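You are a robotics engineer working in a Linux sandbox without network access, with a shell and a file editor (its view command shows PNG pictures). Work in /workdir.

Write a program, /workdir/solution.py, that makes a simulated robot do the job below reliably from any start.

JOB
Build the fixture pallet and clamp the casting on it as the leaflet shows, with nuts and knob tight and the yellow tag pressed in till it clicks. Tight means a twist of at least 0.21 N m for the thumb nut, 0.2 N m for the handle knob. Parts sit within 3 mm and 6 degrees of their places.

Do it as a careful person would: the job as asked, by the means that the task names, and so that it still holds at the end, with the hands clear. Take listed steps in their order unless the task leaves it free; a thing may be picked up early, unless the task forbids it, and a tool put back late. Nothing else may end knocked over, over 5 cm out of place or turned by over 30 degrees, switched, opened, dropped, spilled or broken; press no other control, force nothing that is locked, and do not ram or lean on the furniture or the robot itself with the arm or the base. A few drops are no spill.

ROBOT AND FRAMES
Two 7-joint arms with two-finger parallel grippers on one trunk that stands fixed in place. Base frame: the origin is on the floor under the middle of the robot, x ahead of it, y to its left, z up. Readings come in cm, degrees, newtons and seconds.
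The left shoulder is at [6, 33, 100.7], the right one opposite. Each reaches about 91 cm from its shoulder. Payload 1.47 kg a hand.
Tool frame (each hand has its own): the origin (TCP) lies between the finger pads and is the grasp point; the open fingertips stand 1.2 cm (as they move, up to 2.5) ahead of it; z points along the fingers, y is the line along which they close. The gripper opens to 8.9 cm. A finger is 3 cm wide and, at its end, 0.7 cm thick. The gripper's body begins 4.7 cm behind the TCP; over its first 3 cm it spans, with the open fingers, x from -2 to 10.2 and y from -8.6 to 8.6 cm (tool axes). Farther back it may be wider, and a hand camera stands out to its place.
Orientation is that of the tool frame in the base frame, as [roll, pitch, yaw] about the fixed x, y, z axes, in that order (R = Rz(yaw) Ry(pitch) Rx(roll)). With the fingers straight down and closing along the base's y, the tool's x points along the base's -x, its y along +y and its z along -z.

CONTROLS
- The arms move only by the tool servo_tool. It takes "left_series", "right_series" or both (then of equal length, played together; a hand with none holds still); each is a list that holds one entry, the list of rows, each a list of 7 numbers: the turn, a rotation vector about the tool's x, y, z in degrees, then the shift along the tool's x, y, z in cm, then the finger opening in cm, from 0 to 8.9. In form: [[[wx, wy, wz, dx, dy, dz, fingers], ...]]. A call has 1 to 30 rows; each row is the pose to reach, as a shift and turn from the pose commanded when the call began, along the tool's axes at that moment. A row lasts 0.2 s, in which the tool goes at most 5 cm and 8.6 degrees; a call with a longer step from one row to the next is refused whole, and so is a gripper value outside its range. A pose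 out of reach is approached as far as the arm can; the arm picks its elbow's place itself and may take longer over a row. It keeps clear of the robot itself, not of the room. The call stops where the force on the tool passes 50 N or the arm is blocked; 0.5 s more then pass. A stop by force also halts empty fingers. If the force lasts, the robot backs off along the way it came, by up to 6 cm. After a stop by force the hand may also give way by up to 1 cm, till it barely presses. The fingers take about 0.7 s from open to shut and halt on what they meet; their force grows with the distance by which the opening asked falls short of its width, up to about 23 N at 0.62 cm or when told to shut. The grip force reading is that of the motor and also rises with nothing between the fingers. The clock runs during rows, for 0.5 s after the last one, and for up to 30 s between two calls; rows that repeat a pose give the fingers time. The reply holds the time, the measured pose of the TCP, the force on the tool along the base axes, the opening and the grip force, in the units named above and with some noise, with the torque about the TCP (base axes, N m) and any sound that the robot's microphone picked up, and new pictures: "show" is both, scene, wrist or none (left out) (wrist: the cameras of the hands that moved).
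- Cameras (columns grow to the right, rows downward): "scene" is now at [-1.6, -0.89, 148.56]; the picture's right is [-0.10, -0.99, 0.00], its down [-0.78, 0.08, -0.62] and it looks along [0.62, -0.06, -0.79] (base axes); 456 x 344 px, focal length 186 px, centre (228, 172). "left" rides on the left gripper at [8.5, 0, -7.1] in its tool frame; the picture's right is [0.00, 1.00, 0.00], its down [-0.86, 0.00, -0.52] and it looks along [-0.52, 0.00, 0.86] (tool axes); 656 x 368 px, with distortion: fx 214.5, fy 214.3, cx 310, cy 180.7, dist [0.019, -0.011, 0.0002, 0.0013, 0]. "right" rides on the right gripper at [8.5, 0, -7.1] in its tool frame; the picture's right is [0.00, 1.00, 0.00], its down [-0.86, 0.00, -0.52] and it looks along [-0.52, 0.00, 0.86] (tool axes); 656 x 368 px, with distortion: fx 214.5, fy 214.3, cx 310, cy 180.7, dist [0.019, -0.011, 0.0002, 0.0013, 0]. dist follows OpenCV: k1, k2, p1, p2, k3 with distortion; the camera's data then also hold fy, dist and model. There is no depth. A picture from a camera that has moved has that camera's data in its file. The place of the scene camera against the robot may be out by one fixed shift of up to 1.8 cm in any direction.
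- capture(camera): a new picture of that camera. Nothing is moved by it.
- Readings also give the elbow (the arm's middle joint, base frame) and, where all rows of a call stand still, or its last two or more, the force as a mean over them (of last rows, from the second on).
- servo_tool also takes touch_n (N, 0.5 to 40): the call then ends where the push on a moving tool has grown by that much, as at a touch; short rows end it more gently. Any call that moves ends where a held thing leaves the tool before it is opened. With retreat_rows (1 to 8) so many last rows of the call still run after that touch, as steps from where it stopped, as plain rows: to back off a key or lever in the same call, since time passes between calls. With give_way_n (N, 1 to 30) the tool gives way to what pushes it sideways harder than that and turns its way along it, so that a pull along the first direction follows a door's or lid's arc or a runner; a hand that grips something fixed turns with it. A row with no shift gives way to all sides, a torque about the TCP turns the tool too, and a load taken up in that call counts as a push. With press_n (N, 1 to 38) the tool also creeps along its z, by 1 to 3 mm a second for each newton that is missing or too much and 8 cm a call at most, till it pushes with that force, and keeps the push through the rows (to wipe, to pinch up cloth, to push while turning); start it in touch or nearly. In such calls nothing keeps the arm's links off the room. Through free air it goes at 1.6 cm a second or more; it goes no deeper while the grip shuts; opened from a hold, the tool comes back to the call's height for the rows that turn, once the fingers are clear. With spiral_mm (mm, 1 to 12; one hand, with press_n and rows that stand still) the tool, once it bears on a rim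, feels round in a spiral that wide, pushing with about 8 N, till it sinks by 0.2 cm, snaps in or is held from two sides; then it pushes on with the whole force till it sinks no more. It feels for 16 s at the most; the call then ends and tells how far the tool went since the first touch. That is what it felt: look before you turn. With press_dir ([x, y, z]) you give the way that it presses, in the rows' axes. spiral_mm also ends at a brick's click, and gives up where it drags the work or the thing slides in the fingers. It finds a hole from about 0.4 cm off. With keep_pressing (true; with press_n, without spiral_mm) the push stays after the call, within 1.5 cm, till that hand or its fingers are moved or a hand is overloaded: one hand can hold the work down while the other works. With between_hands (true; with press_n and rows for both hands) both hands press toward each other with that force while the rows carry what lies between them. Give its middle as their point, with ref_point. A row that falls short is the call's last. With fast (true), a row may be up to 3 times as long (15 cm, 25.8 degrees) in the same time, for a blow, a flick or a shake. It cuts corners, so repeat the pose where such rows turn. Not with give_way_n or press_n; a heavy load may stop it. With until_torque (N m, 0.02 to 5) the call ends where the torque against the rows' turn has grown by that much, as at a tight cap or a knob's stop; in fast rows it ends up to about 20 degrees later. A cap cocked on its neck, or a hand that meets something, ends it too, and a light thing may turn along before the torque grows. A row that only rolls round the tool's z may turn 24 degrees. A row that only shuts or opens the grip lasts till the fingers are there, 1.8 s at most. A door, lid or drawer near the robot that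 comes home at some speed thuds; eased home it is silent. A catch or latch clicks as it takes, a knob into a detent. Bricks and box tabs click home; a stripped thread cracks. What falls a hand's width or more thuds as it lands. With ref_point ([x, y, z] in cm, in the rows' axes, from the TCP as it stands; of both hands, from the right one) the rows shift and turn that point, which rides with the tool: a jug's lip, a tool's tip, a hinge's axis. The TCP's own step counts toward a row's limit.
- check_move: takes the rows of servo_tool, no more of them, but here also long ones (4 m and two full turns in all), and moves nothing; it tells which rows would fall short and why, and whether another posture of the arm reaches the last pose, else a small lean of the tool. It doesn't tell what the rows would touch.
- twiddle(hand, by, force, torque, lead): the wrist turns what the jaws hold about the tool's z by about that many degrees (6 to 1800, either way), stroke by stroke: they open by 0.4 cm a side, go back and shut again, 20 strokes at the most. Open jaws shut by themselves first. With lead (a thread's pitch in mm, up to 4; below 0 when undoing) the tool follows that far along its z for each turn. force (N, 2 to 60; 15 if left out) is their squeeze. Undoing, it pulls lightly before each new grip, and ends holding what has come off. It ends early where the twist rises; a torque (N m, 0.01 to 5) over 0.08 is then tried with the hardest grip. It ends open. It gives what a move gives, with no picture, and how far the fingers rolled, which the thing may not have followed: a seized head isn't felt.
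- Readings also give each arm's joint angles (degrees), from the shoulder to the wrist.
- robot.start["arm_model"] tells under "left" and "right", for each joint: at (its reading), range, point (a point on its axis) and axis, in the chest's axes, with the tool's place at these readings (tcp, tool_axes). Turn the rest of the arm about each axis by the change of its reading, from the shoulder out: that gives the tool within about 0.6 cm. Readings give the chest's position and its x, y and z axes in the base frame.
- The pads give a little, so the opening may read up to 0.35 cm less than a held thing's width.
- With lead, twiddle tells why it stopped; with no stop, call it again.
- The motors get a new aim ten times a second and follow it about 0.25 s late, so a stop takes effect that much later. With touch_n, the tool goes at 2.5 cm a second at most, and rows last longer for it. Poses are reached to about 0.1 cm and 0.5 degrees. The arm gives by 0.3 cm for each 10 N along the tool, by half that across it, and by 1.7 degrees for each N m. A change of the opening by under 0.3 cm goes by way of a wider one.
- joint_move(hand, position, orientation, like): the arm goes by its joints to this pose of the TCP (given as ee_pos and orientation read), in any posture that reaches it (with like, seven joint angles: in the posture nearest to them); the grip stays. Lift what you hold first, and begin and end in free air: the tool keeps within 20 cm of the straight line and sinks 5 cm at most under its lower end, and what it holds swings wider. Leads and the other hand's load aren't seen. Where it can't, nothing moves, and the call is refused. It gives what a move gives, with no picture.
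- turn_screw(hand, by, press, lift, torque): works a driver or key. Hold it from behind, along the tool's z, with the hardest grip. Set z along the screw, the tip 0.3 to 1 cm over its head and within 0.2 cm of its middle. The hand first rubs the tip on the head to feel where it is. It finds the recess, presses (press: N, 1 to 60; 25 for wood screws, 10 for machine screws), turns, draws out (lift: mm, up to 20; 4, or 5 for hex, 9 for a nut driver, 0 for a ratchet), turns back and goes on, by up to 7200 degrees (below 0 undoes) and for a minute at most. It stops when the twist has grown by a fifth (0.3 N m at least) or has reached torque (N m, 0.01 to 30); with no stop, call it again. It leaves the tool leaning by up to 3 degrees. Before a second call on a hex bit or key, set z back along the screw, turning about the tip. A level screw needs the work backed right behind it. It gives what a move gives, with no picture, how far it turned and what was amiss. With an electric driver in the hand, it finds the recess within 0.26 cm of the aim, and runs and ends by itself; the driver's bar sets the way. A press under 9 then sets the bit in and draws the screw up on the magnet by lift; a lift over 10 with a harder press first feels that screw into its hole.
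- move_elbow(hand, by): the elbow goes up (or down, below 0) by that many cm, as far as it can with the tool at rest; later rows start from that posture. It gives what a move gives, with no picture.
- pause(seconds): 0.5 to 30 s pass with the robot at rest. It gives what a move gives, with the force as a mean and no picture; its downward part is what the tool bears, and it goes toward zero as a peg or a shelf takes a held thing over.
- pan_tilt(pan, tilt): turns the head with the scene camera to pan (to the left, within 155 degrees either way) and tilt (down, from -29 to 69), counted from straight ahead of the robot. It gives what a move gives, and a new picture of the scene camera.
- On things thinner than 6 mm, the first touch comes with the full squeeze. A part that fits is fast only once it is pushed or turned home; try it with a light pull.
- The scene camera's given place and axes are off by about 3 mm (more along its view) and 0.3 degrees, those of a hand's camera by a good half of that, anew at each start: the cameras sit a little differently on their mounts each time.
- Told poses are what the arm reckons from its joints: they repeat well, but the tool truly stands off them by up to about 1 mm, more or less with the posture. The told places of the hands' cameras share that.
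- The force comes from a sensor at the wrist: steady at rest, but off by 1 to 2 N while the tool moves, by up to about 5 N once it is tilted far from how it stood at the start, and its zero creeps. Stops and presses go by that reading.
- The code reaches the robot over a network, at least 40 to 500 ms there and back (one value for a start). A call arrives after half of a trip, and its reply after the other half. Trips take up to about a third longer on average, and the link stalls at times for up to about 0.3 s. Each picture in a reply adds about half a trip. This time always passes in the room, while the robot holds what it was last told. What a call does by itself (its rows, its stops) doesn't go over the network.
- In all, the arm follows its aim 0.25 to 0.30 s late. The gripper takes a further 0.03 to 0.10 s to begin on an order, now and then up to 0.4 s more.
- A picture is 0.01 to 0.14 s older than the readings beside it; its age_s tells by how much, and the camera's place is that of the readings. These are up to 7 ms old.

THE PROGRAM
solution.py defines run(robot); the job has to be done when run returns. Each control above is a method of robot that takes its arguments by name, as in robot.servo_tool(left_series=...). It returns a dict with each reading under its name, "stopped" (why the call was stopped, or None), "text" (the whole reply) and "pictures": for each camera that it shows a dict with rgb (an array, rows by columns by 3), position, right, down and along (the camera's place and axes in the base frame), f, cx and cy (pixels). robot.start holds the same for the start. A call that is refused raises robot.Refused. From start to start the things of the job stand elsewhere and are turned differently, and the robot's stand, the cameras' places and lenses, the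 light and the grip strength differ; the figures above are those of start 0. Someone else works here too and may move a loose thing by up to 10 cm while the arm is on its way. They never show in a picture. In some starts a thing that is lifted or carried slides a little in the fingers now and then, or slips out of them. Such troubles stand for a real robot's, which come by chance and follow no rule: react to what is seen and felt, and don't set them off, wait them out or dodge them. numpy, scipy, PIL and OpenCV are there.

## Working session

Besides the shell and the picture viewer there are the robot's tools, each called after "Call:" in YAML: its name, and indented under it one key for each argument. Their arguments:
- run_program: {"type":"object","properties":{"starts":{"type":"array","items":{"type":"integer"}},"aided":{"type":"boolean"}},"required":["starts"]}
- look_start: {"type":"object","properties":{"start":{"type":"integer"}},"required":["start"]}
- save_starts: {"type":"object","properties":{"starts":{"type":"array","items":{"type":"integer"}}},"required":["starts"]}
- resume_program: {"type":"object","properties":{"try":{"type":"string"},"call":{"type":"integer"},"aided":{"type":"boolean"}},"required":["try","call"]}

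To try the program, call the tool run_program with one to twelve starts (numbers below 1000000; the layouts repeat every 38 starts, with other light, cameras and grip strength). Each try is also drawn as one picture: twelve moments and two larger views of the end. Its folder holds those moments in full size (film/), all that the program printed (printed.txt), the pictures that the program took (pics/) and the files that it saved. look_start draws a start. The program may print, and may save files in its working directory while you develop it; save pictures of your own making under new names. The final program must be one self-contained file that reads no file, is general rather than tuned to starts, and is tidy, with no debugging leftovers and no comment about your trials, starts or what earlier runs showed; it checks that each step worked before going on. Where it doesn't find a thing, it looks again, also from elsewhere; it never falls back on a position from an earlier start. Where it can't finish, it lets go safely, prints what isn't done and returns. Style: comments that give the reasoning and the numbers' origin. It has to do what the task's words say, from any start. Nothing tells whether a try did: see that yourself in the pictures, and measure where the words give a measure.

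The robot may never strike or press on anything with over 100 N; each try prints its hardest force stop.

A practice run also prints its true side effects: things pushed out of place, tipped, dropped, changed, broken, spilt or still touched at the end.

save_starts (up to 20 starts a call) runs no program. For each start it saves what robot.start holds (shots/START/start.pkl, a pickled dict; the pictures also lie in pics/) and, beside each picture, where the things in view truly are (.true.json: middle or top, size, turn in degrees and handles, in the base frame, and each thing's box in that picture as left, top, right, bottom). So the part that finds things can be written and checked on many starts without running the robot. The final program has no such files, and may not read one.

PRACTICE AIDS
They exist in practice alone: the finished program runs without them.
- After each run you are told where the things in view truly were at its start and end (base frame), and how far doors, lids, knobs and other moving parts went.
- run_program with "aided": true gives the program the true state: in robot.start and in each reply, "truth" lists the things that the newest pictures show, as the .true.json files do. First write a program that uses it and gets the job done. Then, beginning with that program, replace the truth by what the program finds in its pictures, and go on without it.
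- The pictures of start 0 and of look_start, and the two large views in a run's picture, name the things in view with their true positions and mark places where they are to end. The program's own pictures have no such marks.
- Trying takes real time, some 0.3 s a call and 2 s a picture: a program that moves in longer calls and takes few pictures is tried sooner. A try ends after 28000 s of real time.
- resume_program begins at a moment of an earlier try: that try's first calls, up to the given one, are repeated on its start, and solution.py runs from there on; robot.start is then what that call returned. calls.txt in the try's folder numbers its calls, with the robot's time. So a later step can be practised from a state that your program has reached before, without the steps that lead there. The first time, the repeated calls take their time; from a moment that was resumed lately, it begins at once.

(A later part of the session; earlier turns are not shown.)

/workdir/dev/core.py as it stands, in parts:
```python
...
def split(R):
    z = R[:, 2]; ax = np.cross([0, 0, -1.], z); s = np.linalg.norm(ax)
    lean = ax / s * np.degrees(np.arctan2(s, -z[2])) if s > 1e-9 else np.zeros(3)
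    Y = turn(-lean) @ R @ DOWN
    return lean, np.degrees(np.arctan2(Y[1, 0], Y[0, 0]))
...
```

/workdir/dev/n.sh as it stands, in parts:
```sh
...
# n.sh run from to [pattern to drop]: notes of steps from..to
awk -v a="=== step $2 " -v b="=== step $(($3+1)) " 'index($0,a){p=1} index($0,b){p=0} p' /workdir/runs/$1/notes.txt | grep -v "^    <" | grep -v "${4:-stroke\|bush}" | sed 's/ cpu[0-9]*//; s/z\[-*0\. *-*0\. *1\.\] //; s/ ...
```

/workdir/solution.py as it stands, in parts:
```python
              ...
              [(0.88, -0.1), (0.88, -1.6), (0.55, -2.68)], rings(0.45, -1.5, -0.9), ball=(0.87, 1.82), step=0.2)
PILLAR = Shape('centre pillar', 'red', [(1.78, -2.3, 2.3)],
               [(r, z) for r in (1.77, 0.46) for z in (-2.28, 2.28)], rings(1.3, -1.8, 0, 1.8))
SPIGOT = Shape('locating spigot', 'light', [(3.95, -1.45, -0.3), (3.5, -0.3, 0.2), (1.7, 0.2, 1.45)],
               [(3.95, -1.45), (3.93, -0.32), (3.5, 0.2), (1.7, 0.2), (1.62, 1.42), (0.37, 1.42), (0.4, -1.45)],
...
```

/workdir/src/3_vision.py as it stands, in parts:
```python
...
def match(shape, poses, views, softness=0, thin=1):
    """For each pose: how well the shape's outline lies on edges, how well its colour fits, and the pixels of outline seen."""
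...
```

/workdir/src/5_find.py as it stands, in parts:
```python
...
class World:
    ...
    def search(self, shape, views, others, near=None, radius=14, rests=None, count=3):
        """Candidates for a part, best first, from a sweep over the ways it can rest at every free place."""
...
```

```bash
cd /workdir; for s in 12 4 8 23; do echo "## $s"; grep -h "trial" runs/014_start$s/notes.txt | sed 's/^\[[^]]*\] trial //; s/rest post/post/; s/centre pillar/pillar/; s/locating //; s/handle //; s/clamp //; s/-0\. /0 /g; s/0\. /0 /g; s/\. / /g; s/  */ /g; s/\[ /[/g; s/\.\]/]/g; s/TRUE.*tilt/t/' | awk '{k=$1; if(k!=p){printf "\n%s: ",k; p=k}; $1=""; printf "%s |", $0}'; echo; done | cut -c1-1000
```

```text
## 12

post:  twist 0.12 (-6,-1)-98 IN t 0/0 | twist 0.20 (-3,-27)1 (-10,-10)-20 F[-1 4 1] (-5,-3)-104 IN t 1/0 | twist 0.30 (-19,-10)-29 (-26,-16)-54 F[2 2 -2] (-21,-11)-97 IN t 4/0 | circle 0.12 (2,15)-3 (-1,4)-36 F[0 -1 -1] (0,3)-97 IN t 0/0 | circle 0.20 (-5,4)-91 IN t 0/0 | circle 0.30 (18,22)1 (14,13)-29 F[0 -1 -1] (9,10)-103 IN t 3/0 | give 0.12 (12,10)-92 IN t 3/0 | give 0.20 (8,13)-104 IN t 3/0 | give 0.30 (-28,-18)2 (-33,-18)2 F[0 0 3] (-34,-15)3 t 3/0 | spiral 0.12 (11,12)-102 IN t 3/0 | spiral 0.20 (-14,-16)1 (-2,2)-108 F[1 0 -0] (-4,4)-107 IN t 1/1 | spiral 0.30 (36,-6)2 (15,8)-101 F[0 0 0] (15,8)-101 IN t 3/1 |
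tag:  twist 0.12 (12,10)-22 (6,4)-63 F[-3 -1 0] (6,4)-62 IN | twist 0.20 (11,13)-23 (5,9)-60 F[-3 -2 0] (2,7)-48 IN | twist 0.30 (-10,0)-32 (-10,2)-75 F[3 2 2] (-7,2)-62 IN | circle 0.12 (14,12)-17 (3,8)-51 F[-2 -1 1] (-2,7)-53 IN | circle 0.20 (-5,-1)-47 IN | circle 0.30 (22,27)-5 (6,11)-44 F[-2 -2 -0] (6,12)-55 IN | give 0.12 (3,4)-46 IN | give 0.20 (13,2)-24 (10,4)-31 F[-1 0 2] (6,3)-56 IN | give 0.30 (8,-21)-7 (14,-30)-7 F[0 2 3] (14,-33)-7 | spiral 0.12 (-10,5)-29 (-9,-5)-73 F[1 1 3] (-9,-6)-64 IN | spiral 0.20 (-9,2)-61 IN | spiral 0.30 (-10,2)-31 (-7,-5)-80 F[2 2 1] (-10,-7)-57 IN |
pillar:  twist 0.12 (6,8)-24 (6,8)-58 F[-2 0 -2] (4,4)-147 IN t 3/0 | twist 0.20 (-7,7)-151 IN t 3/0 | twist 0.30 (16,-25)0 (3,-27)-32 F[-2 3 1] (1,-17)-147 IN t 4/1 | circle 0.12 (2,-7)-37 (2,-6)-63 F[-1 1 -1] (1,-5)-146 IN t 2/0 | circle 0.20 (-11,-10)-98 (-11,-11)-120 F[2 2 -0] (-10,-9)-150 IN t 3/0 | circle 0.30 (12,37)-2 (12,27)-5 F[0 0 3] (13,41)-2 t 1/0 | give 0.12 (3,-2)-45 (1,-1)-88 F[-1 1 -1] (0,-2)-147 IN t 0/0 | give 0.20 (19,0)-17 (3,-2)-58 F[-2 2 -1] (5,-3)-127 t 0/0 | give 0.30 (-8,17)-27 (-7,10)-59 F[0 0 -1] (-1,10)-137 IN t 2/0 | spiral 0.12 (6,4)-46 (-4,1)-838 F[-1 1 -1] (-3,1)-148 IN t 0/1 | spiral 0.20 (-11,-1)-44 (-4,4)-839 F[0 1 -1] (0,4)-145 IN t 1/1 | spiral 0.30 (-6,-21)-26 (1,15)-793 F[1 4 -1] (-4,14)-773 IN t 1/6 |
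spigot:  twist 0.12 (-13,0)-150 IN t 0/0 | twist 0.20 (13,11)-25 (5,4)-67 F[-3 0 -2] (1,2)-155 IN t 2/0 | twist 0.30 (15,-1)-24 (10,-4)-34 F[-6 2 4] (4,-7)-149 IN t 2/1 | circle 0.12 (-8,0)-147 IN t 1/0 | circle 0.20 (-4,-11)-30 (-4,-10)-65 F[0 2 -3] (-4,-10)-73 t 1/1 | circle 0.30 (-13,17)-20 (-18,6)-59 F[2 -4 -2] (-15,3)-158 IN t 2/0 | give 0.12 (6,-6)-21 (-3,-6)-29 F[0 0 -0] (-8,-4)-39 t 1/0 | give 0.20 (3,-14)-25 (-5,-9)-52 F[1 0 -2] (-1,-9)-145 IN t 1/0 | give 0.30 (-12,18)-15 (-8,17)-24 F[0 -3 1] (-6,10)-46 t 2/1 | spiral 0.12 (3,-5)-37 (-9,1)-393 F[0 -1 -2] (-6,-1)-153 IN t 0/1 | spiral 0.20 (7,-13)-25 (-3,-1)-391 F[1 0 -2] (-1,-1)-147 IN t 0/0 | spiral 0.30 (25,-17)-9 (-6,-3)-391 F[0 0 -1] (-5,-2)-148 IN t 0/0 |
block:  twist 0.12 (13,-1)-27 (11,-3)-66 F[-2 0 -2] (9,3)-150 IN t 0/0 yaw 0 | twist 0.20 (-15,-4)-28 (-10,-2)-67 F[5 -2 -3] (-7,-1)-156 IN t 1/1 yaw -0 | twist 0.30 (-10,-18)-20 (-5,-7)-63 F[4 2 -3] (-6,-6)-153 IN t 1/0 yaw 0 | circle 0.12 (-6,-3)-151 IN t 1/0 yaw 0 | circle 0.20 (8,-17)-24 (9,-18)-56 F[-2 1 -2] (3,-16)-149 IN t 1/1 yaw -0 | circle 0.30 (20,-22)-15 (10,-17)-58 F[-2 1 -2] (9,-16)-149 IN t 0/0 yaw -0 | give 0.12 (-3,-16)-146 IN t 0/0 yaw -0 | give 0.20 (7,15)-20 (1,8)-26 F[2 -2 1] (-6,8)-40 t 1/1 yaw 0 | give 0.30 (-8,-25)-15 (-7,-16)-26 F[1 1 -0] (-6,-8)-39 t 0/0 yaw -0 | spiral 0.12 (-6,4)-90 (2,-14)-320 F[3 2 5] (0,-12)-319 IN t 0/1 yaw -0 | spiral 0.20 (-13,10)-19 (0,-9)-320 F[1 0 -2] (2,-17)-147 IN t 0/0 yaw -0 | spiral 0.30 (-6,-16)-61 (0,-11)-319 F[1 0 -1] (5,-5)-152 IN t 0/0 yaw 0 |
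sleeve:  twist 0.12 (5,-9)-157 IN t 0/0 | twist 0.20 (8,-5)-52 (8,-8)-71 F[-3 3 -2] (9,-7)-138 IN t 0/0 | twist 0.30 (-5,22)-21 (-8,35)-17 F[-1 1 2] (-7,45)-16 t 0/0 | circle 0.12 (4,8)-155 IN t 0/0 | circle 0.20 (-17,-5)-36 (-15,-13)-72 F[1 0 -2] (-16,-15)-146 IN t 3/0 | circle 0.30 (-30,9)-16 (-14,-3)-51 F[2 -1 -2] (-10,-6)-151 IN t 2/0 | give 0.12 (-13,-9)-154 IN t 2/1 | give 0.20 (20,18)-15 (20,18)-15 F[0 1 2] (18,16)-20 t 1/0 | give 0.30 (-18,-22)-18 (-13,-19)-32 F[1 2 1] (-11,-15)-173 IN t 2/0 | spiral 0.12 (-7,-16)-150 IN t 3/0 | spiral 0.20 (-4,-18)-152 IN t 3/0 | spiral 0.30 (0,35)-15 (0,4)-817 F[0 1 -2] (-3,6)-146 IN t 0/0 |
finger:  twist 0.12 (1,4)-39 (1,2)-69 F[-3 -1 0] (-1,-1)-150 IN t 1/1 yaw -0 | twist 0.20 (-12,5)-93 (-13,6)-115 F[5 -3 -1] (-11,5)-143 IN t 0/0 yaw -0 | twist 0.30 (-19,6)-34 (-13,3)-40 F[4 -2 4] (-13,1)-149 IN t 1/1 yaw -0 | circle 0.12 (9,-9)-29 (4,-8)-64 F[-2 1 -0] (4,-8)-144 IN t 0/0 yaw 0 | circle 0.20 (6,4)-32 (0,2)-68 F[0 -3 -1] (-8,2)-147 IN t 0/0 yaw 0 | circle 0.30 (-17,8)-30 (-14,2)-60 F[4 -2 -0] (-10,6)-152 IN t 0/0 yaw 1 | give 0.12 (0,-7)-31 (-7,-8)-40 F[0 1 3] (-12,-3)-165 IN t 0/0 yaw -0 | give 0.20 (4,8)-34 (-11,4)-73 F[0 0 -0] (-7,1)-146 IN t 0/0 yaw 0 | give 0.30 (-4,13)-35 (-7,16)-34 F[-1 -3 4] (-7,13)-37 t 0/0 yaw -0 | spiral 0.12 (-12,-4)-155 IN t 0/0 yaw -0 | spiral 0.20 (-13,3)-158 IN t 0/0 yaw 0 | spiral 0.30 (-12,9)-39 (-6,5)-265 F[0 -1 1] (-6,5)-146 IN t 0/0 yaw 0 |
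washer:  twist 0.12 (-4,-4)-45 (-1,-6)-77 F[1 3 -1] (-2,-5)-117 IN t 0/0 | twist 0.20 (-9,-2)-122 IN t 0/0 | twist 0.30 (-22,3)-27 (-15,-2)-36 F[5 0 3] (-10,0)-126 IN t 1/0 | circle 0.12 (3,-1)-44 (6,-1)-65 F[-2 1 0] (2,0)-110 IN t 0/0 | circle 0.20 (20,5)-21 (7,-1)-60 F[-4 0 0] (3,-2)-118 IN t 0/0 | circle 0.30 (5,-37)-14 (11,-19)-27 F[-1 2 4] (8,-15)-30 t 0/0 | give 0.12 (4,6)-36 (0,2)-52 F[0 -1 -0] (4,2)-114 IN t 0/0 | give 0.20 (4,-9)-43 (8,-11)-72 F[0 2 0] (6,-9)-129 IN t 0/0 | give 0.30 (35,10)-14 (34,10)-14 F[-1 0 3] (36,10)-14 t 0/0 | spiral 0.12 (10,0)-37 (10,0)-157 F[0 -1 1] (6,2)-122 IN t 0/0 | spiral 0.20 (5,3)-111 IN t 0/0 | spiral 0.30 (28,-2)-18 (11,1)-157 F[0 -1 1] (10,3)-130 IN t 0/0 |
## 4

post:  twist 0.12 (6,0)-23 (6,-2)-54 F[-2 2 -1] (2,1)-101 IN t 0/0 | twist 0.20 (10,-8)-16 (4,-4)-56 F[-2 3 -1] (6,-5)-88 IN t 1/1 | twist 0.30 (0,32)-1 (4,34)-1 F[0 0 4] (3,34)-1 t 0/0 | circle 0.12 (7,-3)-24 (2,-1)-58 F[-1 1 -2] (3,-1)-94 IN t 0/0 | circle 0.20 (-15,0)-17 (-17,-5)-52 F[0 0 -2] (-18,-5)-101 IN t 4/0 | circle 0.30 (-27,2)-19 (-31,0)-50 F[2 -3 -2] (-28,-2)-93 IN t 6/1 | give 0.12 (13,-4)-2 (8,-4)-3 F[0 -1 2] (7,2)-5 t 6/0 | give 0.20 (23,4)-1 (15,-1)-4 F[-1 0 4] (14,-1)-4 t 6/0 | give 0.30 (-19,27)-1 (-23,25)-2 F[0 -1 3] (-24,26)-2 t 6/0 | spiral 0.12 (14,-2)-5 (-18,-18)-98 F[1 0 0] (-18,-18)-99 IN t 6/1 | spiral 0.20 (17,-17)-1 (-5,8)-109 F[0 0 1] (-6,9)-108 IN t 1/1 | spiral 0.30 (-23,4)-13 (-10,-2)-108 F[1 0 0] (-11,-1)-108 IN t 3/0 |
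tag:  twist 0.12 (3,-6)-53 IN | twist 0.20 (-5,-6)-43 IN | twist 0.30 (1,34)-4 (9,43)-5 F[1 0 5] (16,46)-2 | circle 0.12 (-7,-1)-48 IN | circle 0.20 (-1,-9)-48 IN | circle 0.30 (3,37)-2 (1,33)-4 F[-2 -2 6] (0,34)-2 | give 0.12 (8,4)-22 (5,-9)-54 F[0 0 0] (3,-8)-42 IN | give 0.20 (-1,-10)-51 IN | give 0.30 (-2,-14)-48 IN | spiral 0.12 (-7,-5)-51 IN | spiral 0.20 (5,12)-14 (-7,-14)-51 F[1 1 1] (-7,-14)-51 IN | spiral 0.30 (-7,-18)-26 (3,-9)-55 F[-3 -4 10] (4,-9)-55 IN |
pillar:  twist 0.12 (7,-8)-36 (7,-10)-71 F[0 4 -1] (3,-6)-143 IN t 0/0 | twist 0.20 (-3,11)-26 (-2,4)-32 F[1 -3 3] (2,3)-146 IN t 0/0 | twist 0.30 (-20,-4)-15 (-13,-2)-21 F[4 0 2] (-4,-3)-147 IN t 0/0 | circle 0.12 (0,5)-147 IN t 0/0 | circle 0.20 (12,1)-148 IN t 1/0 | circle 0.30 (-21,27)-3 (-6,0)-39 F[3 -1 -1] (-3,-1)-154 IN t 0/0 | give 0.12 (6,-4)-32 (8,-4)-82 F[0 0 -1] (6,-2)-149 IN t 0/0 | give 0.20 (16,-2)-24 (12,-3)-33 F[-3 0 2] (10,-6)-47 t 1/0 | give 0.30 (23,-2)-22 (14,-3)-29 F[-3 0 1] (10,-3)-36 t 1/0 | spiral 0.12 (7,2)-147 IN t 0/0 | spiral 0.20 (3,-9)-146 IN t 1/0 | spiral 0.30 (2,-8)-46 (0,4)-835 F[0 0 -0] (3,3)-142 IN t 1/2 |
spigot:  twist 0.12 (6,-13)-22 (1,-7)-62 F[-2 2 -2] (4,-4)-148 IN t 1/0 | twist 0.20 (-15,-4)-148 IN t 4/0 | twist 0.30 (34,24)-0 (33,26)-11 F[-1 0 4] (34,30)-13 t 3/0 | circle 0.12 (11,2)-40 (6,1)-70 F[0 1 -2] (5,1)-147 IN t 3/0 | circle 0.20 (-4,8)-71 (-4,11)-98 F[1 -2 -3] (-2,10)-141 IN t 2/0 | circle 0.30 (1,-21)-15 (-6,-11)-57 F[0 3 -3] (-9,-7)-155 IN t 3/0 | give 0.12 (4,3)-152 IN t 1/0 | give 0.20 (7,-10)-24 (-2,-9)-32 F[1 2 0] (-5,-4)-149 IN t 0/0 | give 0.30 (23,-12)-15 (12,-9)-27 F[-2 1 -0] (9,-8)-30 t 1/0 | spiral 0.12 (2,-4)-37 (-8,-2)-389 F[0 0 -2] (-7,1)-154 IN t 0/0 | spiral 0.20 (-3,6)-118 (-12,3)-388 F[1 -2 -2] (-6,3)-155 IN t 0/1 | spiral 0.30 (5,33)-9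 (-4,1)-389 F[0 0 -2] (5,4)-156 IN t 0/1 |
block:  twist 0.12 (-5,4)-149 IN t 0/0 yaw -0 | twist 0.20 (-10,-5)-144 IN t 0/0 yaw 0 | twist 0.30 (-20,6)-24 (-13,5)-65 F[7 -4 -4] (-10,4)-155 IN t 0/0 yaw -0 | circle 0.12 (0,10)-40 (0,14)-64 F[-1 -2 -3] (5,11)-144 IN t 0/0 yaw 0 | circle 0.20 (7,-10)-20 (3,-10)-59 F[-2 1 -3] (5,-7)-150 IN t 0/0 yaw -0 | circle 0.30 (18,-24)-9 (4,-11)-47 F[-2 2 -2] (2,-10)-153 IN t 1/1 yaw 0 | give 0.12 (2,-10)-153 IN t 0/0 yaw -0 | give 0.20 (6,7)-32 (2,4)-51 F[0 0 -3] (1,-2)-146 IN t 0/0 yaw -0 | give 0.30 (-15,-9)-31 (-12,-3)-60 F[2 -1 -2] (-10,-4)-144 IN t 0/0 yaw -0 | spiral 0.12 (-8,-2)-150 IN t 0/0 yaw -0 | spiral 0.20 (-9,2)-101 (-6,-6)-318 F[1 -1 -2] (-11,-2)-151 IN t 0/1 yaw -0 | spiral 0.30 (8,19)-21 (-4,-5)-319 F[0 -1 -2] (-3,-9)-146 IN t 0/1 yaw -0 |
finger:  twist 0.12 (-8,3)-150 IN t 0/0 yaw -0 | twist 0.20 (-13,7)-33 (-8,0)-70 F[4 -2 -0] (-8,2)-156 IN t 0/1 yaw 0 | twist 0.30 (-12,-14)-35 (-5,-14)-36 F[1 3 3] (-5,-13)-35 t 1/1 yaw -0 | circle 0.12 (5,3)-33 (2,3)-70 F[-2 -1 -1] (4,0)-143 IN t 0/1 yaw 0 | circle 0.20 (-7,2)-141 IN t 0/0 yaw 0 | circle 0.30 (-15,-1)-35 (-11,-2)-69 F[5 0 -1] (-9,0)-151 IN t 0/0 yaw 0 | give 0.12 (-7,-3)-149 IN t 0/0 yaw -0 | give 0.20 (-14,-1)-38 (-8,2)-75 F[1 -2 -1] (-9,2)-148 IN t 0/0 yaw 0 | give 0.30 (-19,5)-32 (-15,3)-35 F[1 0 2] (-11,2)-160 IN t 0/0 yaw 0 | spiral 0.12 (-8,-6)-144 IN t 0/0 yaw -0 | spiral 0.20 (17,-14)-20 (-3,-1)-604 F[0 0 0] (-1,-1)-153 IN t 1/1 yaw 0 | spiral 0.30 (16,33)-13 (4,5)-610 F[0 0 0] (3,2)-153 IN t 1/1 yaw -0 |
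washer:  twist 0.12 (-4,6)-132 IN t 2/0 | twist 0.20 (9,6)-33 (8,7)-40 F[-4 0 4] (2,10)-110 IN t 2/0 | twist 0.30 (16,-30)-14 (20,-23)-16 F[1 0 5] (28,-20)-12 t 1/0 | circle 0.12 (12,3)-32 (5,0)-63 F[-3 1 -0] (5,-1)-114 IN t 1/0 | circle 0.20 (14,10)-28 (7,3)-63 F[-3 -1 0] (6,-2)-117 IN t 2/0 | circle 0.30 (28,19)-17 (7,3)-60 F[-5 0 1] (6,0)-92 t 2/0 | give 0.12 (-6,4)-108 IN t 1/0 | give 0.20 (-2,10)-117 IN t 1/0 | give 0.30 (-31,-8)-13 (-31,-12)-13 F[1 0 3] (-30,-12)-13 t 1/0 | spiral 0.12 (1,6)-125 IN t 1/0 | spiral 0.20 (13,8)-31 (2,10)-502 F[1 0 1] (2,7)-124 IN t 2/1 | spiral 0.30 (-18,10)-28 (5,8)-500 F[0 0 1] (6,8)-121 IN t 2/1 |
## 8

post:  twist 0.12 (-3,8)-28 (-1,9)-59 F[0 -3 -2] (-1,1)-89 IN t 1/0 | twist 0.20 (-16,-1)-34 (-18,2)-60 F[3 0 -2] (-15,2)-90 IN t 4/0 | twist 0.30 (-9,25)-3 (-5,34)-2 F[0 0 4] (-6,34)-2 t 3/0 | circle 0.12 (-4,-3)-34 (-8,-3)-51 F[-2 2 -2] (-10,-3)-79 t 3/0 | circle 0.20 (-6,13)-19 (-5,7)-51 F[0 -2 -2] (-5,5)-95 IN t 2/0 | circle 0.30 (23,-15)-2 (7,-6)-21 F[-2 1 2] (4,-2)-100 IN t 1/0 | give 0.12 (-2,5)-99 IN t 1/0 | give 0.20 (13,1)-19 (7,0)-26 F[-2 0 1] (7,3)-40 t 1/0 | give 0.30 (-21,-13)-2 (-22,-14)-2 F[0 0 4] (-15,-7)-5 t 3/1 | spiral 0.12 (10,2)-51 (-4,17)-112 F[2 -1 3] (-3,16)-112 IN t 1/1 | spiral 0.20 (15,20)-8 (5,0)-114 F[0 1 -0] (3,-3)-101 IN t 1/1 | spiral 0.30 (-10,6)-46 (0,0)-116 F[1 -4 5] (0,1)-116 IN t 1/1 |
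tag:  twist 0.12 (4,11)-53 IN t 1/0 | twist 0.20 (-3,7)-28 (-2,5)-71 F[4 0 1] (0,3)-50 IN t 1/0 | twist 0.30 (-21,26)-2 (-3,14)-26 F[3 -2 3] (2,7)-52 IN t 1/0 | circle 0.12 (8,4)-47 IN t 1/0 | circle 0.20 (4,0)-34 (2,-3)-73 F[1 2 1] (1,-2)-52 IN t 1/0 | circle 0.30 (24,-21)-4 (10,-7)-24 F[-1 1 3] (9,-1)-30 t 1/0 | give 0.12 (-4,-1)-36 IN t 1/0 | give 0.20 (-8,3)-28 (-1,2)-81 F[2 -1 3] (-6,1)-79 IN t 1/0 | give 0.30 (5,29)-3 (2,25)-9 F[0 -1 1] (2,14)-19 t 1/0 | spiral 0.12 (1,-3)-48 IN t 1/0 | spiral 0.20 (16,2)-18 (2,-1)-80 F[0 -1 1] (2,1)-80 IN t 0/0 | spiral 0.30 (-13,24)-4 (0,6)-80 F[1 -1 1] (3,3)-80 IN t 0/0 |
pillar:  twist 0.12 (-4,6)-145 IN t 179/0 | twist 0.20 (-6,1)-142 IN t 180/0 | twist 0.30 (-13,1)-22 (-10,0)-71 F[6 1 -4] (-6,3)-146 IN t 179/0 | circle 0.12 (-10,6)-152 IN t 179/0 | circle 0.20 (17,6)-11 (15,0)-40 F[-4 -4 -2] (8,1)-145 IN t 177/0 | circle 0.30 (22,2)-23 (32,-17)-52 F[-2 -5 -2] (29,-16)-100 t 171/0 | give 0.12 (10,-20)-20 (14,-15)-20 F[2 -3 1] (21,-18)-129 t 172/1 | give 0.20 (8,18)10 (5,18)10 F[0 -2 1] (4,18)9 t 172/0 | give 0.30 (21,-20)-119 (20,-20)-123 F[2 -1 1] (18,-19)-131 IN t 172/1 | spiral 0.12 (-5,9)10 (18,-12)-142 F[0 -3 -1] (18,-12)-142 IN t 173/1 | spiral 0.20 (-11,-7)8 (14,-16)-141 F[0 -2 -2] (14,-16)-141 IN t 173/1 | spiral 0.30 (18,-25)-30 (14,-18)-140 F[1 4 -3] (14,-18)-140 IN t 173/1 |
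spigot:  twist 0.12 (5,6)-137 IN t 0/0 | twist 0.20 (13,6)-147 IN t 3/0 | twist 0.30 (18,7)-36 (20,8)-74 F[0 1 -3] (16,11)-143 IN t 4/1 | circle 0.12 (-7,-3)-148 IN t 4/0 | circle 0.20 (-6,1)-63 (-6,5)-83 F[2 -1 -3] (-2,5)-144 IN t 2/0 | circle 0.30 (17,14)-144 IN t 5/0 | give 0.12 (-13,-12)2 (-11,-13)-20 F[0 0 -3] (-4,-9)-113 t 3/1 | give 0.20 (8,-7)-26 (6,-1)-60 F[-2 0 -3] (7,0)-148 IN t 1/0 | give 0.30 (-6,12)-23 (-2,10)-32 F[0 -2 1] (0,10)-71 t 1/1 | spiral 0.12 (6,2)-154 IN t 1/0 | spiral 0.20 (9,-10)-22 (10,5)-384 F[0 0 -2] (9,8)-154 IN t 0/0 | spiral 0.30 (-20,-7)-25 (10,5)-384 F[0 0 -2] (10,6)-153 IN t 0/1 |
block:  twist 0.12 (9,4)-29 (7,4)-71 F[-3 0 -3] (5,4)-159 IN t 0/0 yaw -0 | twist 0.20 (19,11)-18 (8,8)-33 F[-4 0 1] (1,8)-150 IN t 0/0 yaw 0 | twist 0.30 (-12,23)-21 (-7,15)-26 F[1 -4 1] (-6,7)-151 IN t 0/0 yaw 0 | circle 0.12 (-5,-1)-151 IN t 0/0 yaw 0 | circle 0.20 (17,-21)-13 (4,-11)-46 F[-2 3 -3] (4,-9)-153 IN t 0/0 yaw -0 | circle 0.30 (-6,19)-19 (-4,13)-56 F[1 -2 -4] (-1,13)-156 IN t 0/0 yaw -0 | give 0.12 (5,2)-34 (0,2)-65 F[0 1 -3] (2,2)-145 IN t 0/0 yaw -0 | give 0.20 (15,2)-29 (14,3)-30 F[-1 1 -1] (14,1)-29 t 0/0 yaw -0 | give 0.30 (28,-18)-6 (12,-3)-22 F[-1 2 1] (6,1)-31 t 0/0 yaw -0 | spiral 0.12 (1,-4)-33 (0,3)-324 F[-2 -5 3] (0,4)-323 IN t 0/1 yaw -0 | spiral 0.20 (-9,6)-68 (-1,2)-326 F[1 0 -2] (1,-2)-147 IN t 0/0 yaw -0 | spiral 0.30 (-18,-13)-31 (-3,0)-325 F[0 1 -3] (-2,3)-154 IN t 0/0 yaw 0 |
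## 23

post:  twist 0.12 (2,0)-22 (-2,0)-50 F[-4 1 -2] (-2,1)-91 IN t 1/0 | twist 0.20 (-10,17)-18 (-6,11)-46 F[0 -4 -2] (-4,10)-95 IN t 0/0 | twist 0.30 (29,-8)-2 (32,-7)-2 F[-1 -1 4] (32,-4)-2 t 0/0 | circle 0.12 (-2,5)-103 IN t 0/0 | circle 0.20 (3,13)-18 (6,14)-47 F[-1 -1 -2] (5,11)-88 IN t 3/0 | circle 0.30 (31,10)-3 (22,10)-22 F[-3 0 2] (17,13)-97 IN t 5/0 | give 0.12 (18,13)-85 (6,9)-109 F[-1 2 2] (7,9)-108 IN t 3/0 | give 0.20 (-12,-3)-90 IN t 1/1 | give 0.30 (-13,33)-4 (-15,8)-44 F[1 -1 -0] (-14,5)-101 IN t 1/1 | spiral 0.12 (-12,-1)-33 (-1,9)-115 F[-4 -3 4] (-1,9)-115 IN t 0/1 | spiral 0.20 (-18,-6)-46 (-2,14)-118 F[-1 0 -0] (-3,12)-108 IN t 1/0 | spiral 0.30 (0,-28)-10 (-6,2)-121 F[-1 -1 0] (-8,-1)-110 IN t 0/1 |
tag:  twist 0.12 (-3,-9)-52 IN | twist 0.20 (-9,12)-18 (-5,4)-58 F[2 -2 0] (-6,-1)-53 IN | twist 0.30 (-23,20)-2 (-7,8)-23 F[2 -3 2] (-4,3)-49 IN | circle 0.12 (6,0)-23 (3,-3)-52 F[-2 1 0] (5,-3)-55 IN | circle 0.20 (-11,-4)-27 (-15,-11)-55 F[3 1 0] (-14,-11)-53 IN | circle 0.30 (-24,19)0 (-14,2)-36 F[1 -2 0] (-12,0)-49 IN | give 0.12 (-6,-9)-41 IN | give 0.20 (26,13)0 (11,4)-13 F[-1 0 3] (4,0)-20 | give 0.30 (-3,-31)-2 (-5,-25)-13 F[0 2 3] (-7,-13)-55 IN | spiral 0.12 (-6,-6)-29 (-4,-8)-77 F[0 1 0] (-6,-10)-53 IN | spiral 0.20 (-15,-7)-49 IN | spiral 0.30 (-9,31)-1 (-11,-6)-74 F[1 0 0] (-13,-9)-58 IN |
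pillar:  twist 0.12 (4,8)-156 IN t 1/0 | twist 0.20 (16,11)-19 (8,15)-30 F[-2 -2 3] (5,8)-150 IN t 2/1 | twist 0.30 (22,-21)0 (8,-9)-20 F[-1 2 2] (1,-3)-144 IN t 1/0 | circle 0.12 (6,2)-144 IN t 0/0 | circle 0.20 (14,6)-23 (10,4)-50 F[-2 -1 -1] (7,1)-148 IN t 1/0 | circle 0.30 (-19,-7)-17 (-13,-21)-32 F[3 0 2] (1,-23)-26 t 4/1 | give 0.12 (0,-9)-27 (-3,-10)-73 F[0 0 -2] (-1,-12)-144 IN t 5/0 | give 0.20 (-2,-11)-150 IN t 5/0 | give 0.30 (17,27)4 (13,22)3 F[0 1 2] (12,16)3 t 4/0 | spiral 0.12 (16,-1)-12 (-3,-3)-805 F[0 0 -2] (-1,-3)-151 IN t 1/2 | spiral 0.20 (-5,9)-146 IN t 2/0 | spiral 0.30 (6,22)-20 (-2,20)-138 F[0 0 0] (-2,20)-138 IN t 7/1 |
spigot:  twist 0.12 (1,7)-31 (1,11)-63 F[0 -3 -2] (1,7)-149 IN t 1/0 | twist 0.20 (7,6)-125 (7,5)-166 F[-3 -2 -3] (3,3)-148 IN t 1/0 | twist 0.30 (11,-15)-12 (21,-15)-12 F[-2 4 4] (26,-11)-9 t 1/0 | circle 0.12 (4,-1)-150 IN t 1/0 | circle 0.20 (9,3)-152 IN t 1/0 | circle 0.30 (-23,-4)-16 (-9,-2)-46 F[5 1 -3] (-8,1)-157 IN t 1/0 | give 0.12 (0,-4)-136 IN t 1/0 | give 0.20 (-5,-4)-112 (-6,-2)-154 F[0 0 -2] (-6,-2)-154 IN t 1/0 | give 0.30 (11,21)-15 (10,7)-36 F[0 0 -2] (7,6)-145 IN t 1/0 | spiral 0.12 (9,4)-146 IN t 1/1 | spiral 0.20 (-18,6)-20 (4,3)-382 F[0 1 -1] (8,2)-148 IN t 0/0 | spiral 0.30 (0,22)-19 (2,-1)-378 F[0 -1 -2] (1,0)-152 IN t 1/1 |
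block:  twist 0.12 (3,-10)-26 (4,-6)-65 F[-1 2 -2] (3,-4)-153 IN t 1/1 yaw 0 | twist 0.20 (13,6)-19 (2,2)-61 F[-2 -1 -2] (1,5)-146 IN t 0/0 yaw 0 | twist 0.30 (-13,9)-27 (-13,15)-64 F[2 -3 -3] (-12,16)-147 IN t 1/1 yaw 0 | circle 0.12 (2,-11)-16 (1,-3)-56 F[0 2 -3] (3,3)-151 IN t 1/1 yaw 0 | circle 0.20 (-9,17)-31 (-7,15)-57 F[0 -3 -3] (-10,14)-147 IN t 0/0 yaw 0 | circle 0.30 (-16,-15)-14 (-13,-10)-21 F[2 3 3] (-11,-8)-23 t 1/0 yaw 0 | give 0.12 (11,1)-20 (2,8)-49 F[0 0 -2] (-1,9)-151 IN t 0/0 yaw -0 | give 0.20 (19,-6)-8 (11,3)-23 F[-1 0 -0] (6,6)-28 t 0/0 yaw 0 | give 0.30 (4,-35)-1 (7,-30)-1 F[0 1 0] (4,-29)-1 t 0/0 yaw 0 | spiral 0.12 (-2,-6)-27 (-11,8)-308 F[0 -1 -2] (-12,9)-151 IN t 0/1 yaw -0 | spiral 0.20 (11,9)-19 (-6,11)-307 F[-1 -1 -2] (-2,12)-155 IN t 0/0 yaw 0 | spiral 0.30 (-3,24)-20 (-8,11)-309 F[0 0 -3] (-9,15)-153 IN t 0/1 yaw -0 |
sleeve:  twist 0.12 (-5,-7)-153 IN t 1/0 | twist 0.20 (-9,12)-37 (-12,10)-65 F[2 -3 -2] (-11,7)-150 IN t 1/0 | twist 0.30 (-2,22)-27 (3,24)-59 F[0 -4 -1] (5,18)-147 IN t 1/1 | circle 0.12 (-3,-1)-157 IN t 0/0 | circle 0.20 (5,16)-26 (10,22)-60 F[-1 -2 -1] (8,24)-136 IN t 2/0 | circle 0.30 (29,-8)-12 (13,-1)-37 F[-2 0 2] (15,7)-161 IN t 1/1 | give 0.12 (7,8)-41 (8,7)-80 F[-3 0 0] (7,3)-148 IN t 0/0 | give 0.20 (4,19)-151 IN t 1/0 | give 0.30 (-1,-28)-14 (-2,-29)-14 F[0 -1 3] (0,-29)-14 t 1/0 | spiral 0.12 (-3,6)-150 IN t 1/0 | spiral 0.20 (1,3)-47 (3,4)-835 F[-2 1 -0] (1,-1)-148 IN t 0/0 | spiral 0.30 (-2,24)-35 (-1,6)-830 F[0 -1 -1] (-4,7)-154 IN t 0/2 |
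finger:  twist 0.12 (-7,-2)-142 IN t 180/1 yaw -1 | twist 0.20 (-8,4)-142 IN t 180/0 yaw -1 | twist 0.30 (-9,-5)-50 (-9,-6)-74 F[2 3 -1] (-6,-4)-140 IN t 180/0 yaw -0 | circle 0.12 (-8,2)-155 IN t 179/0 yaw -1 | circle 0.20 (-1,5)-41 (1,7)-68 F[0 -3 -1] (1,5)-142 IN t 179/0 yaw -0 | circle 0.30 (17,1)-24 (2,-2)-53 F[-4 -1 0] (2,0)-148 IN t 180/0 yaw -0 | give 0.12 (-5,6)-154 IN t 180/0 yaw -0 | give 0.20 (8,2)-35 (4,1)-39 F[-1 -1 2] (-1,1)-133 IN t 180/0 yaw -0 | give 0.30 (-19,3)-34 (-17,4)-36 F[2 0 3] (-8,2)-143 IN t 180/0 yaw -0 | spiral 0.12 (10,-5)-34 (-1,-5)-267 F[0 0 1] (-1,-6)-152 IN t 180/0 yaw -0 | spiral 0.20 (-8,-6)-143 IN t 180/0 yaw -1 | spiral 0.30 (-18,-2)-33 (-2,-5)-263 F[-1 0 1] (1,-6)-153 IN t 179/1 yaw -1 |
washer:  twist 0.12 (-8,3)-113 IN t 0/0 | twist 0.20 (-4,-11)-37 (-5,-8)-76 F[1 2 -0] (-6,-9)-120 IN t 1/0 | twist 0.30 (12,-26)-17 (7,-11)-37 F[-3 3 5] (2,-9)-41 t 1/1 | circle 0.12 (-6,-11)-116 IN t 1/0 | circle 0.20 (14,2)-25 (1,-5)-65 F[-4 -1 1] (-1,-8)-97 t 1/0 | circle 0.30 (-2,12)-26 (-5,3)-53 F[2 -6 -1] (-5,2)-120 IN t 1/0 | give 0.12 (4,0)-34 (-2,-2)-50 F[-1 -1 -0] (-5,0)-120 IN t 0/0 | give 0.20 (-5,-10)-114 IN t 1/0 | give 0.30 (9,30)-14 (6,30)-14 F[0 0 2] (5,30)-14 t 0/0 | spiral 0.12 (-2,0)-40 (-3,0)-137 F[0 0 2] (-1,-1)-125 IN t 0/0 | spiral 0.20 (25,-6)-15 (-7,-11)-131 F[0 0 2] (-6,-10)-130 IN t 2/1 | spiral 0.30 (25,22)-15 (-3,0)-134 F[-1 0 2] (-4,0)-129 IN t 1/0 |
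```

```bash
cd /workdir && for s in 12 4 8 23; do echo "## $s"; grep -h "hold .*TRUE\|look.*TRUE\|MISHAP\|seated" runs/014_start$s/notes.txt | grep -v plan | sed 's/ [0-9]*s cpu[0-9]*//; s/rest post/post/; s/centre pillar/pillar/; s/locating //; s/handle //; s/clamp //; s/-0\. /0 /g; s/0\. /0 /g;  s/  */ /g; s/\[ /[/g; s/snap/s/; s/ was [^T]*/ /; s/seated \([0-9.]*\)[^T]*/seated \1 /; s/TRUE//; s/tilt /t/; s/0\./\./g' | tr '\n' '|' | sed 's/|\[[0-9]*\] s\([0-9]*\) [a-z]* \(hold\|seated\)/ | \2/g; s/|\[/\n[/g'; echo; done
```

```text
## 12
[13] s0 post look .78 [0 0 .] t0/0 | hold .35 [0 -.02 0 ] t0/0 | hold .17 [.06 .02 -.01] t0/0 | hold .23 [-.01 0 .03] t3/1 | seated .49 [.05 0 -.13] t0/0 | seated .76  | seated .81 
[162] s11 pillar look .94 [-.04 -.01 0 ] t0/0 | hold .45 [.01 -.02 0 ] t0/0 | hold .41 [0 .04 -.06] t0/0 | hold .23 [-.02 .02 .07] t1/6 | seated .73 [-.02 .12 -.22] t0/0
[247] s16 spigot look .88 [0 -.01 .05] t0/0 | hold .30 [0 0 .05] t0/0 | hold .22 [.05 .01 -.02] t0/0 | hold .17 [.02 .04 .03] t0/0 | seated .78 [-.04 -.09 -.09] t0/0
[322] s21 block look .55 [-.03 -.02 0 ] t0/0 yaw -0
[327] MISHAP the fingers did not close well on the block
[332] s22 block look -.07 [4.21 -2.01 0 ] t0/0 yaw -3
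[336] s23 block look .57 [-.04 -.05 0 ] t0/0 yaw 1 | hold .39 [-.03 .07 0 ] t0/0 yaw 0 | hold .33 [.06 .02 -.01] t0/0 yaw 0 | hold .26 [-.02 0 .1 ] t0/0 yaw 0 | seated .85 [-.05 .08 .16] t0/0 yaw 0
[416] s28 sleeve look .95 [0 -.1 .05] t0/0 | hold .77 [.09 -.01 .05] t0/0 | hold .43 [-.02 .06 -.01] t1/0 | hold .41 [.02 .06 .02] t0/0 | seated .72 [-.07 -.06 -.57] t0/0 | seated .58 [0 .04 .04] t0/0
[489] s34 finger look .73 [-.08 .06 0 ] t0/0 yaw 0
[491] s37 finger look .70 [-.09 .01 0 ] t0/0 yaw 1 | hold .16 [.04 .03 0 ] t0/0 yaw 0 | hold .17 [.02 .04 -.01] t0/0 yaw -0 | hold .24 [.04 .06 .01] t0/0 yaw 0 | seated .45 [-.06 -.11 -.55] t7/0 yaw 3 | seated .49 [-.08 -.19 .19] t7/0 yaw 3
[575] s43 washer look .86 [-.04 -.01 -.05] t0/0 | hold .53 [-.03 -.01 .05] t0/0 | hold .29 [.03 .06 .02] t0/0 | hold .28 [-.03 .05 .05] t0/0 | seated .52 [.04 -.23 .36] t7/0|
## 4
[13] s0 post look .66 [-.08 .03 0 ] t0/0 | hold .44 [-.08 -.08 0 ] t0/0 | hold .21 [-.1 -.11 .02] t0/0 | hold .10 [-.03 -.07 -.03] t3/0 | seated .69 [-.09 -.08 -.19] t0/0 | seated .67 
[169] s10 pillar look .89 [-.19 .04 0 ] t0/0 | hold .30 [-.04 .13 0 ] t0/0 | hold .43 [-.18 .1 -.02] t0/0 | hold .32 [-.13 .06 -.01] t1/2 | seated .52 [-.02 -.08 -.16] t0/0
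[244] s15 spigot look .89 [-.02 -.04 .05] t0/0 | hold .41 [-.02 -.06 .05] t0/0 | hold .34 [-.03 -.01 .01] t0/0 | hold .30 [.01 -.06 .02] t0/1 | seated .83 [-.01 -.05 -.13] t0/0
[321] s20 block look .64 [-.01 -.1 0 ] t0/0 yaw 0 | hold .39 [-.02 -.07 0 ] t0/0 yaw 0 | hold .22 [0 -.06 0 ] t0/0 yaw 0 | hold .32 [-.04 .04 .04] t0/1 yaw -0 | seated .81 [-.11 .06 .13] t0/0 yaw -0
[396] s25 sleeve look .72 [-.07 .05 .05] t0/0 | hold .56 [-.09 .03 .05] t0/0 | hold .13 [-.23 -.21 -2.29] t10/0 | seated .49 [-1.08 -1.65 .78] t27/0 | seated .18 
[417] s30 finger look .70 [-.09 .11 0 ] t0/0 yaw 0 | hold .35 [.01 -.01 0 ] t0/0 yaw -0 | hold .42 [-.02 -.04 -.04] t0/0 yaw 0 | hold .52 [.03 -.12 -.01] t1/1 yaw -0 | seated .16 [-.19 -.09 -2.81] t7/0 yaw -2 | seated .19 [.04 -.11 -3.41] t7/0 yaw -0
[510] s38 washer look .89 [-.08 -.01 -.05] t0/0 | hold .60 [-.08 .01 .05] t1/0 | hold .21 [-.01 .03 .02] t2/0 | hold .27 [-.01 -.04 .05] t2/1 | seated .05 [.13 -.06 -4.08] t7/0 | seated .04 [-.07 .01 -5.38] t7/0|
## 8
[13] s0 post look .54 [.11 .06 0 ] t0/0 | hold .30 [0 -.05 0 ] t0/0 | hold .18 [.04 .01 -.01] t1/0 | hold .10 [.07 -.02 .09] t1/2 | seated .76 [-.03 -.02 -.4 ] t0/0 | seated .55 [.08 .06 .09] t0/0
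[94] s6 tag look .76 [.09 -.01 .05] t0/0 | hold .57 [.02 -.01 .05] t1/0 | hold .44 [.07 -.07 .11] t1/0 | hold .57 [.02 -.01 .07] t0/0 | seated .75 [.03 .19 -.3 ] t0/0
[165] s11 pillar look .81 [.09 -.16 .16] t90/89
[167] s14 pillar look .83 [.05 -.18 .14] t90/89 | hold .22 [.04 -.03 0 ] t90/91 | hold .46 [-.02 .07 -.02] t179/0 | hold .27 [-.01 .01 -.05] t173/1 | seated .75 [.11 .01 -.39] t180/0 | seated .75 [.05 .07 0 ] t180/0
[244] s20 spigot look .90 [.02 .02 .05] t0/0 | hold .34 [.12 0 .05] t0/0 | hold .43 [-.07 -.07 -.04] t0/0 | hold .25 [-.15 -.05 .04] t0/1 | seated .83 [.11 .02 -.16] t0/0
[313] s25 block look .75 [.08 0 0 ] t0/0 yaw -0 | hold .46 [.01 .08 0 ] t0/0 yaw -0 | hold .52 [0 .04 .03] t0/0 yaw -0 | hold .08 [-.06 .11 .05] t0/0 yaw 0 | seated .86 [.07 -.07 .14] t0/0 yaw 0
[393] s30 sleeve look .81 [.06 .07 .05] t0/0 | hold .71 [.08 .04 .05] t0/0 | hold .45 [.11 0 -.03] t0/0
[402] MISHAP the right arm does not get there | hold .36 [.14 -.08 -.04] t0/0
[409] MISHAP the right arm does not get there | hold .35 [.12 -.1 .03] t1/1
[416] MISHAP the right arm does not get there | hold .32 [.19 -.04 .04] t1/1
[423] MISHAP the right arm does not get there | hold .41 [.12 -.08 .04] t2/2
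[430] MISHAP the right arm does not get there|
## 23
[14] s0 post look .63 [-.03 .04 0 ] t0/0 | hold .41 [-.03 .04 0 ] t0/0 | hold .37 [.08 .03 .03] t0/0 | hold .27 [.02 .04 .1 ] t0/1 | seated .81 [-.12 .04 0 ] t0/0 | seated .81  | seated .82 
[176] s11 pillar look .97 [-.02 -.02 0 ] t0/0 | hold .78 [.03 -.04 0 ] t0/1 | hold .76 [.04 -.01 -.04] t1/0 | hold .47 [0 .02 -.02] t7/1 | seated .88 [-.05 .19 -.33] t0/0 | seated .83 [-.05 .06 -.04] t0/0
[252] s17 spigot look .92 [-.05 0 .05] t0/0 | hold .24 [-.05 -.05 .05] t0/0 | hold .50 [-.08 0 -.03] t0/0 | hold .67 [-.02 .03 -.06] t1/1 | seated .83 [-.03 .08 -.11] t0/0
[325] s22 block look .69 [0 .06 0 ] t0/0 yaw -0 | hold .50 [.02 .06 0 ] t0/0 yaw -0 | hold .46 [-.02 -.03 -.06] t0/0 yaw 0 | hold .38 [-.02 .01 -.03] t0/1 yaw -0 | seated .94 [-.02 0 .13] t0/0 yaw 0
[410] s27 sleeve look .92 [-.08 .05 .05] t0/0 | hold .46 [0 .06 .05] t1/0 | hold .41 [-.02 .01 .08] t0/0 | hold .41 [.02 0 .02] t0/2 | seated .71 [-.01 .1 -.21] t0/0
[485] s32 finger look .81 [-.09 .06 -.07] t24/25 yaw 0
[487] s35 finger look .73 [-.14 .12 -.1 ] t24/154 yaw -0 | hold .49 [.01 .07 -.1 ] t24/26 yaw 0 | hold .14 [-.01 .01 -.02] t3/0 yaw -0
[550] MISHAP the finger does not go in
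[558] s38 post look .66 [-.05 .08 0 ] t0/0 | hold .51 [-.06 .04 0 ] t0/0 | hold .55 [0 .13 .01] t0/0
[572] s41 finger look .82 [-.13 .01 0 ] t180/0 yaw 0 | hold .73 [-.04 -.02 0 ] t180/0 yaw -1 | hold .31 [-.01 -.05 .07] t180/0 yaw -1 | hold .51 [-.02 -.03 .05] t179/1 yaw -1 | seated .67 [-.07 .03 .04] t173/0 yaw -1
[650] s46 washer look .91 [-.07 .06 -.05] t0/0 | hold .66 [-.05 .1 .05] t0/0 | hold .53 [-.04 .09 0 ] t1/0 | hold .35 [.04 .06 .01] t1/0 | seated .55 [-.01 .03 .05] t7/0|
```

```bash
cd /workdir && python - <<'EOF'
import re,glob,collections
res=collections.defaultdict(list)
for d in sorted(glob.glob('runs/014*')):
    pt=pr=0
    for l in open(d+'/calls.log'):
        m=re.match(r'(\d+) t=([\d.]+) real=(\d+)',l); t,r=float(m.group(2)),int(m.group(3))
        if 'spiral' in l:
            why=re.search(r'hand\): ([^;|]*)',l); res[why.group(1) if why else None].append((round(t-pt,1),r-pr))
        if 'heard' in l: print(d[-7:],l.split()[0],re.search(r'heard[^|\n]*',l).group(0), 'spiral' in l, re.search(r'p=\[[^]]*\]',l).group(0), re.search(r'F=\[[^]]*\]',l).group(0))
        pt,pr=t,r
for k,v in res.items(): print(k,len(v),v[:40])
EOF
```

```text
start12 152 heard: snap  True p=[47.5, 12.16, 79.7] F=[2.4, 2.0, 1.0]
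start12 153 heard: pop False p=[47.47, 12.14, 79.93] F=[1.8, 1.4, -0.5]
_start8 152 heard: snap  False p=[47.55, 7.14, 79.72] F=[0.7, -0.2, -0.3]
_start8 153 heard: pop False p=[47.52, 7.14, 81.04] F=[0.3, -0.7, -0.2]
_start8 157 heard: snap  False p=[47.56, 7.16, 79.72] F=[1.3, -0.4, -0.1]
_start8 158 heard: pop False p=[47.51, 7.18, 81.13] F=[0.2, -0.5, -0.1]
it sank and bears again, or is held from two sides 49 [(5.8, 11), (5.0, 9), (6.4, 15), (7.0, 17), (13.4, 28), (5.2, 9), (7.5, 14), (5.4, 10), (5.4, 14), (3.9, 17), (3.4, 8), (5.3, 16), (8.6, 15), (5.6, 10), (2.6, 5), (4.9, 9), (3.2, 7), (12.3, 24), (5.9, 12), (4.7, 12), (5.0, 14), (6.0, 19), (4.5, 8), (5.1, 12), (3.6, 12), (5.7, 16), (5.4, 20), (5.2, 9), (5.4, 8), (2.6, 4), (7.5, 16), (4.5, 8), (10.1, 23), (4.6, 8), (18.6, 66), (5.4, 17), (7.3, 29), (7.5, 30), (5.8, 18), (5.6, 17)]
None 15 [(9.4, 19), (9.6, 19), (8.6, 13), (20.4, 75), (10.4, 28), (18.1, 30), (8.8, 19), (12.8, 35), (9.0, 25), (17.7, 38), (9.9, 22), (18.2, 31), (18.5, 33), (18.4, 32), (20.4, 64)]
```

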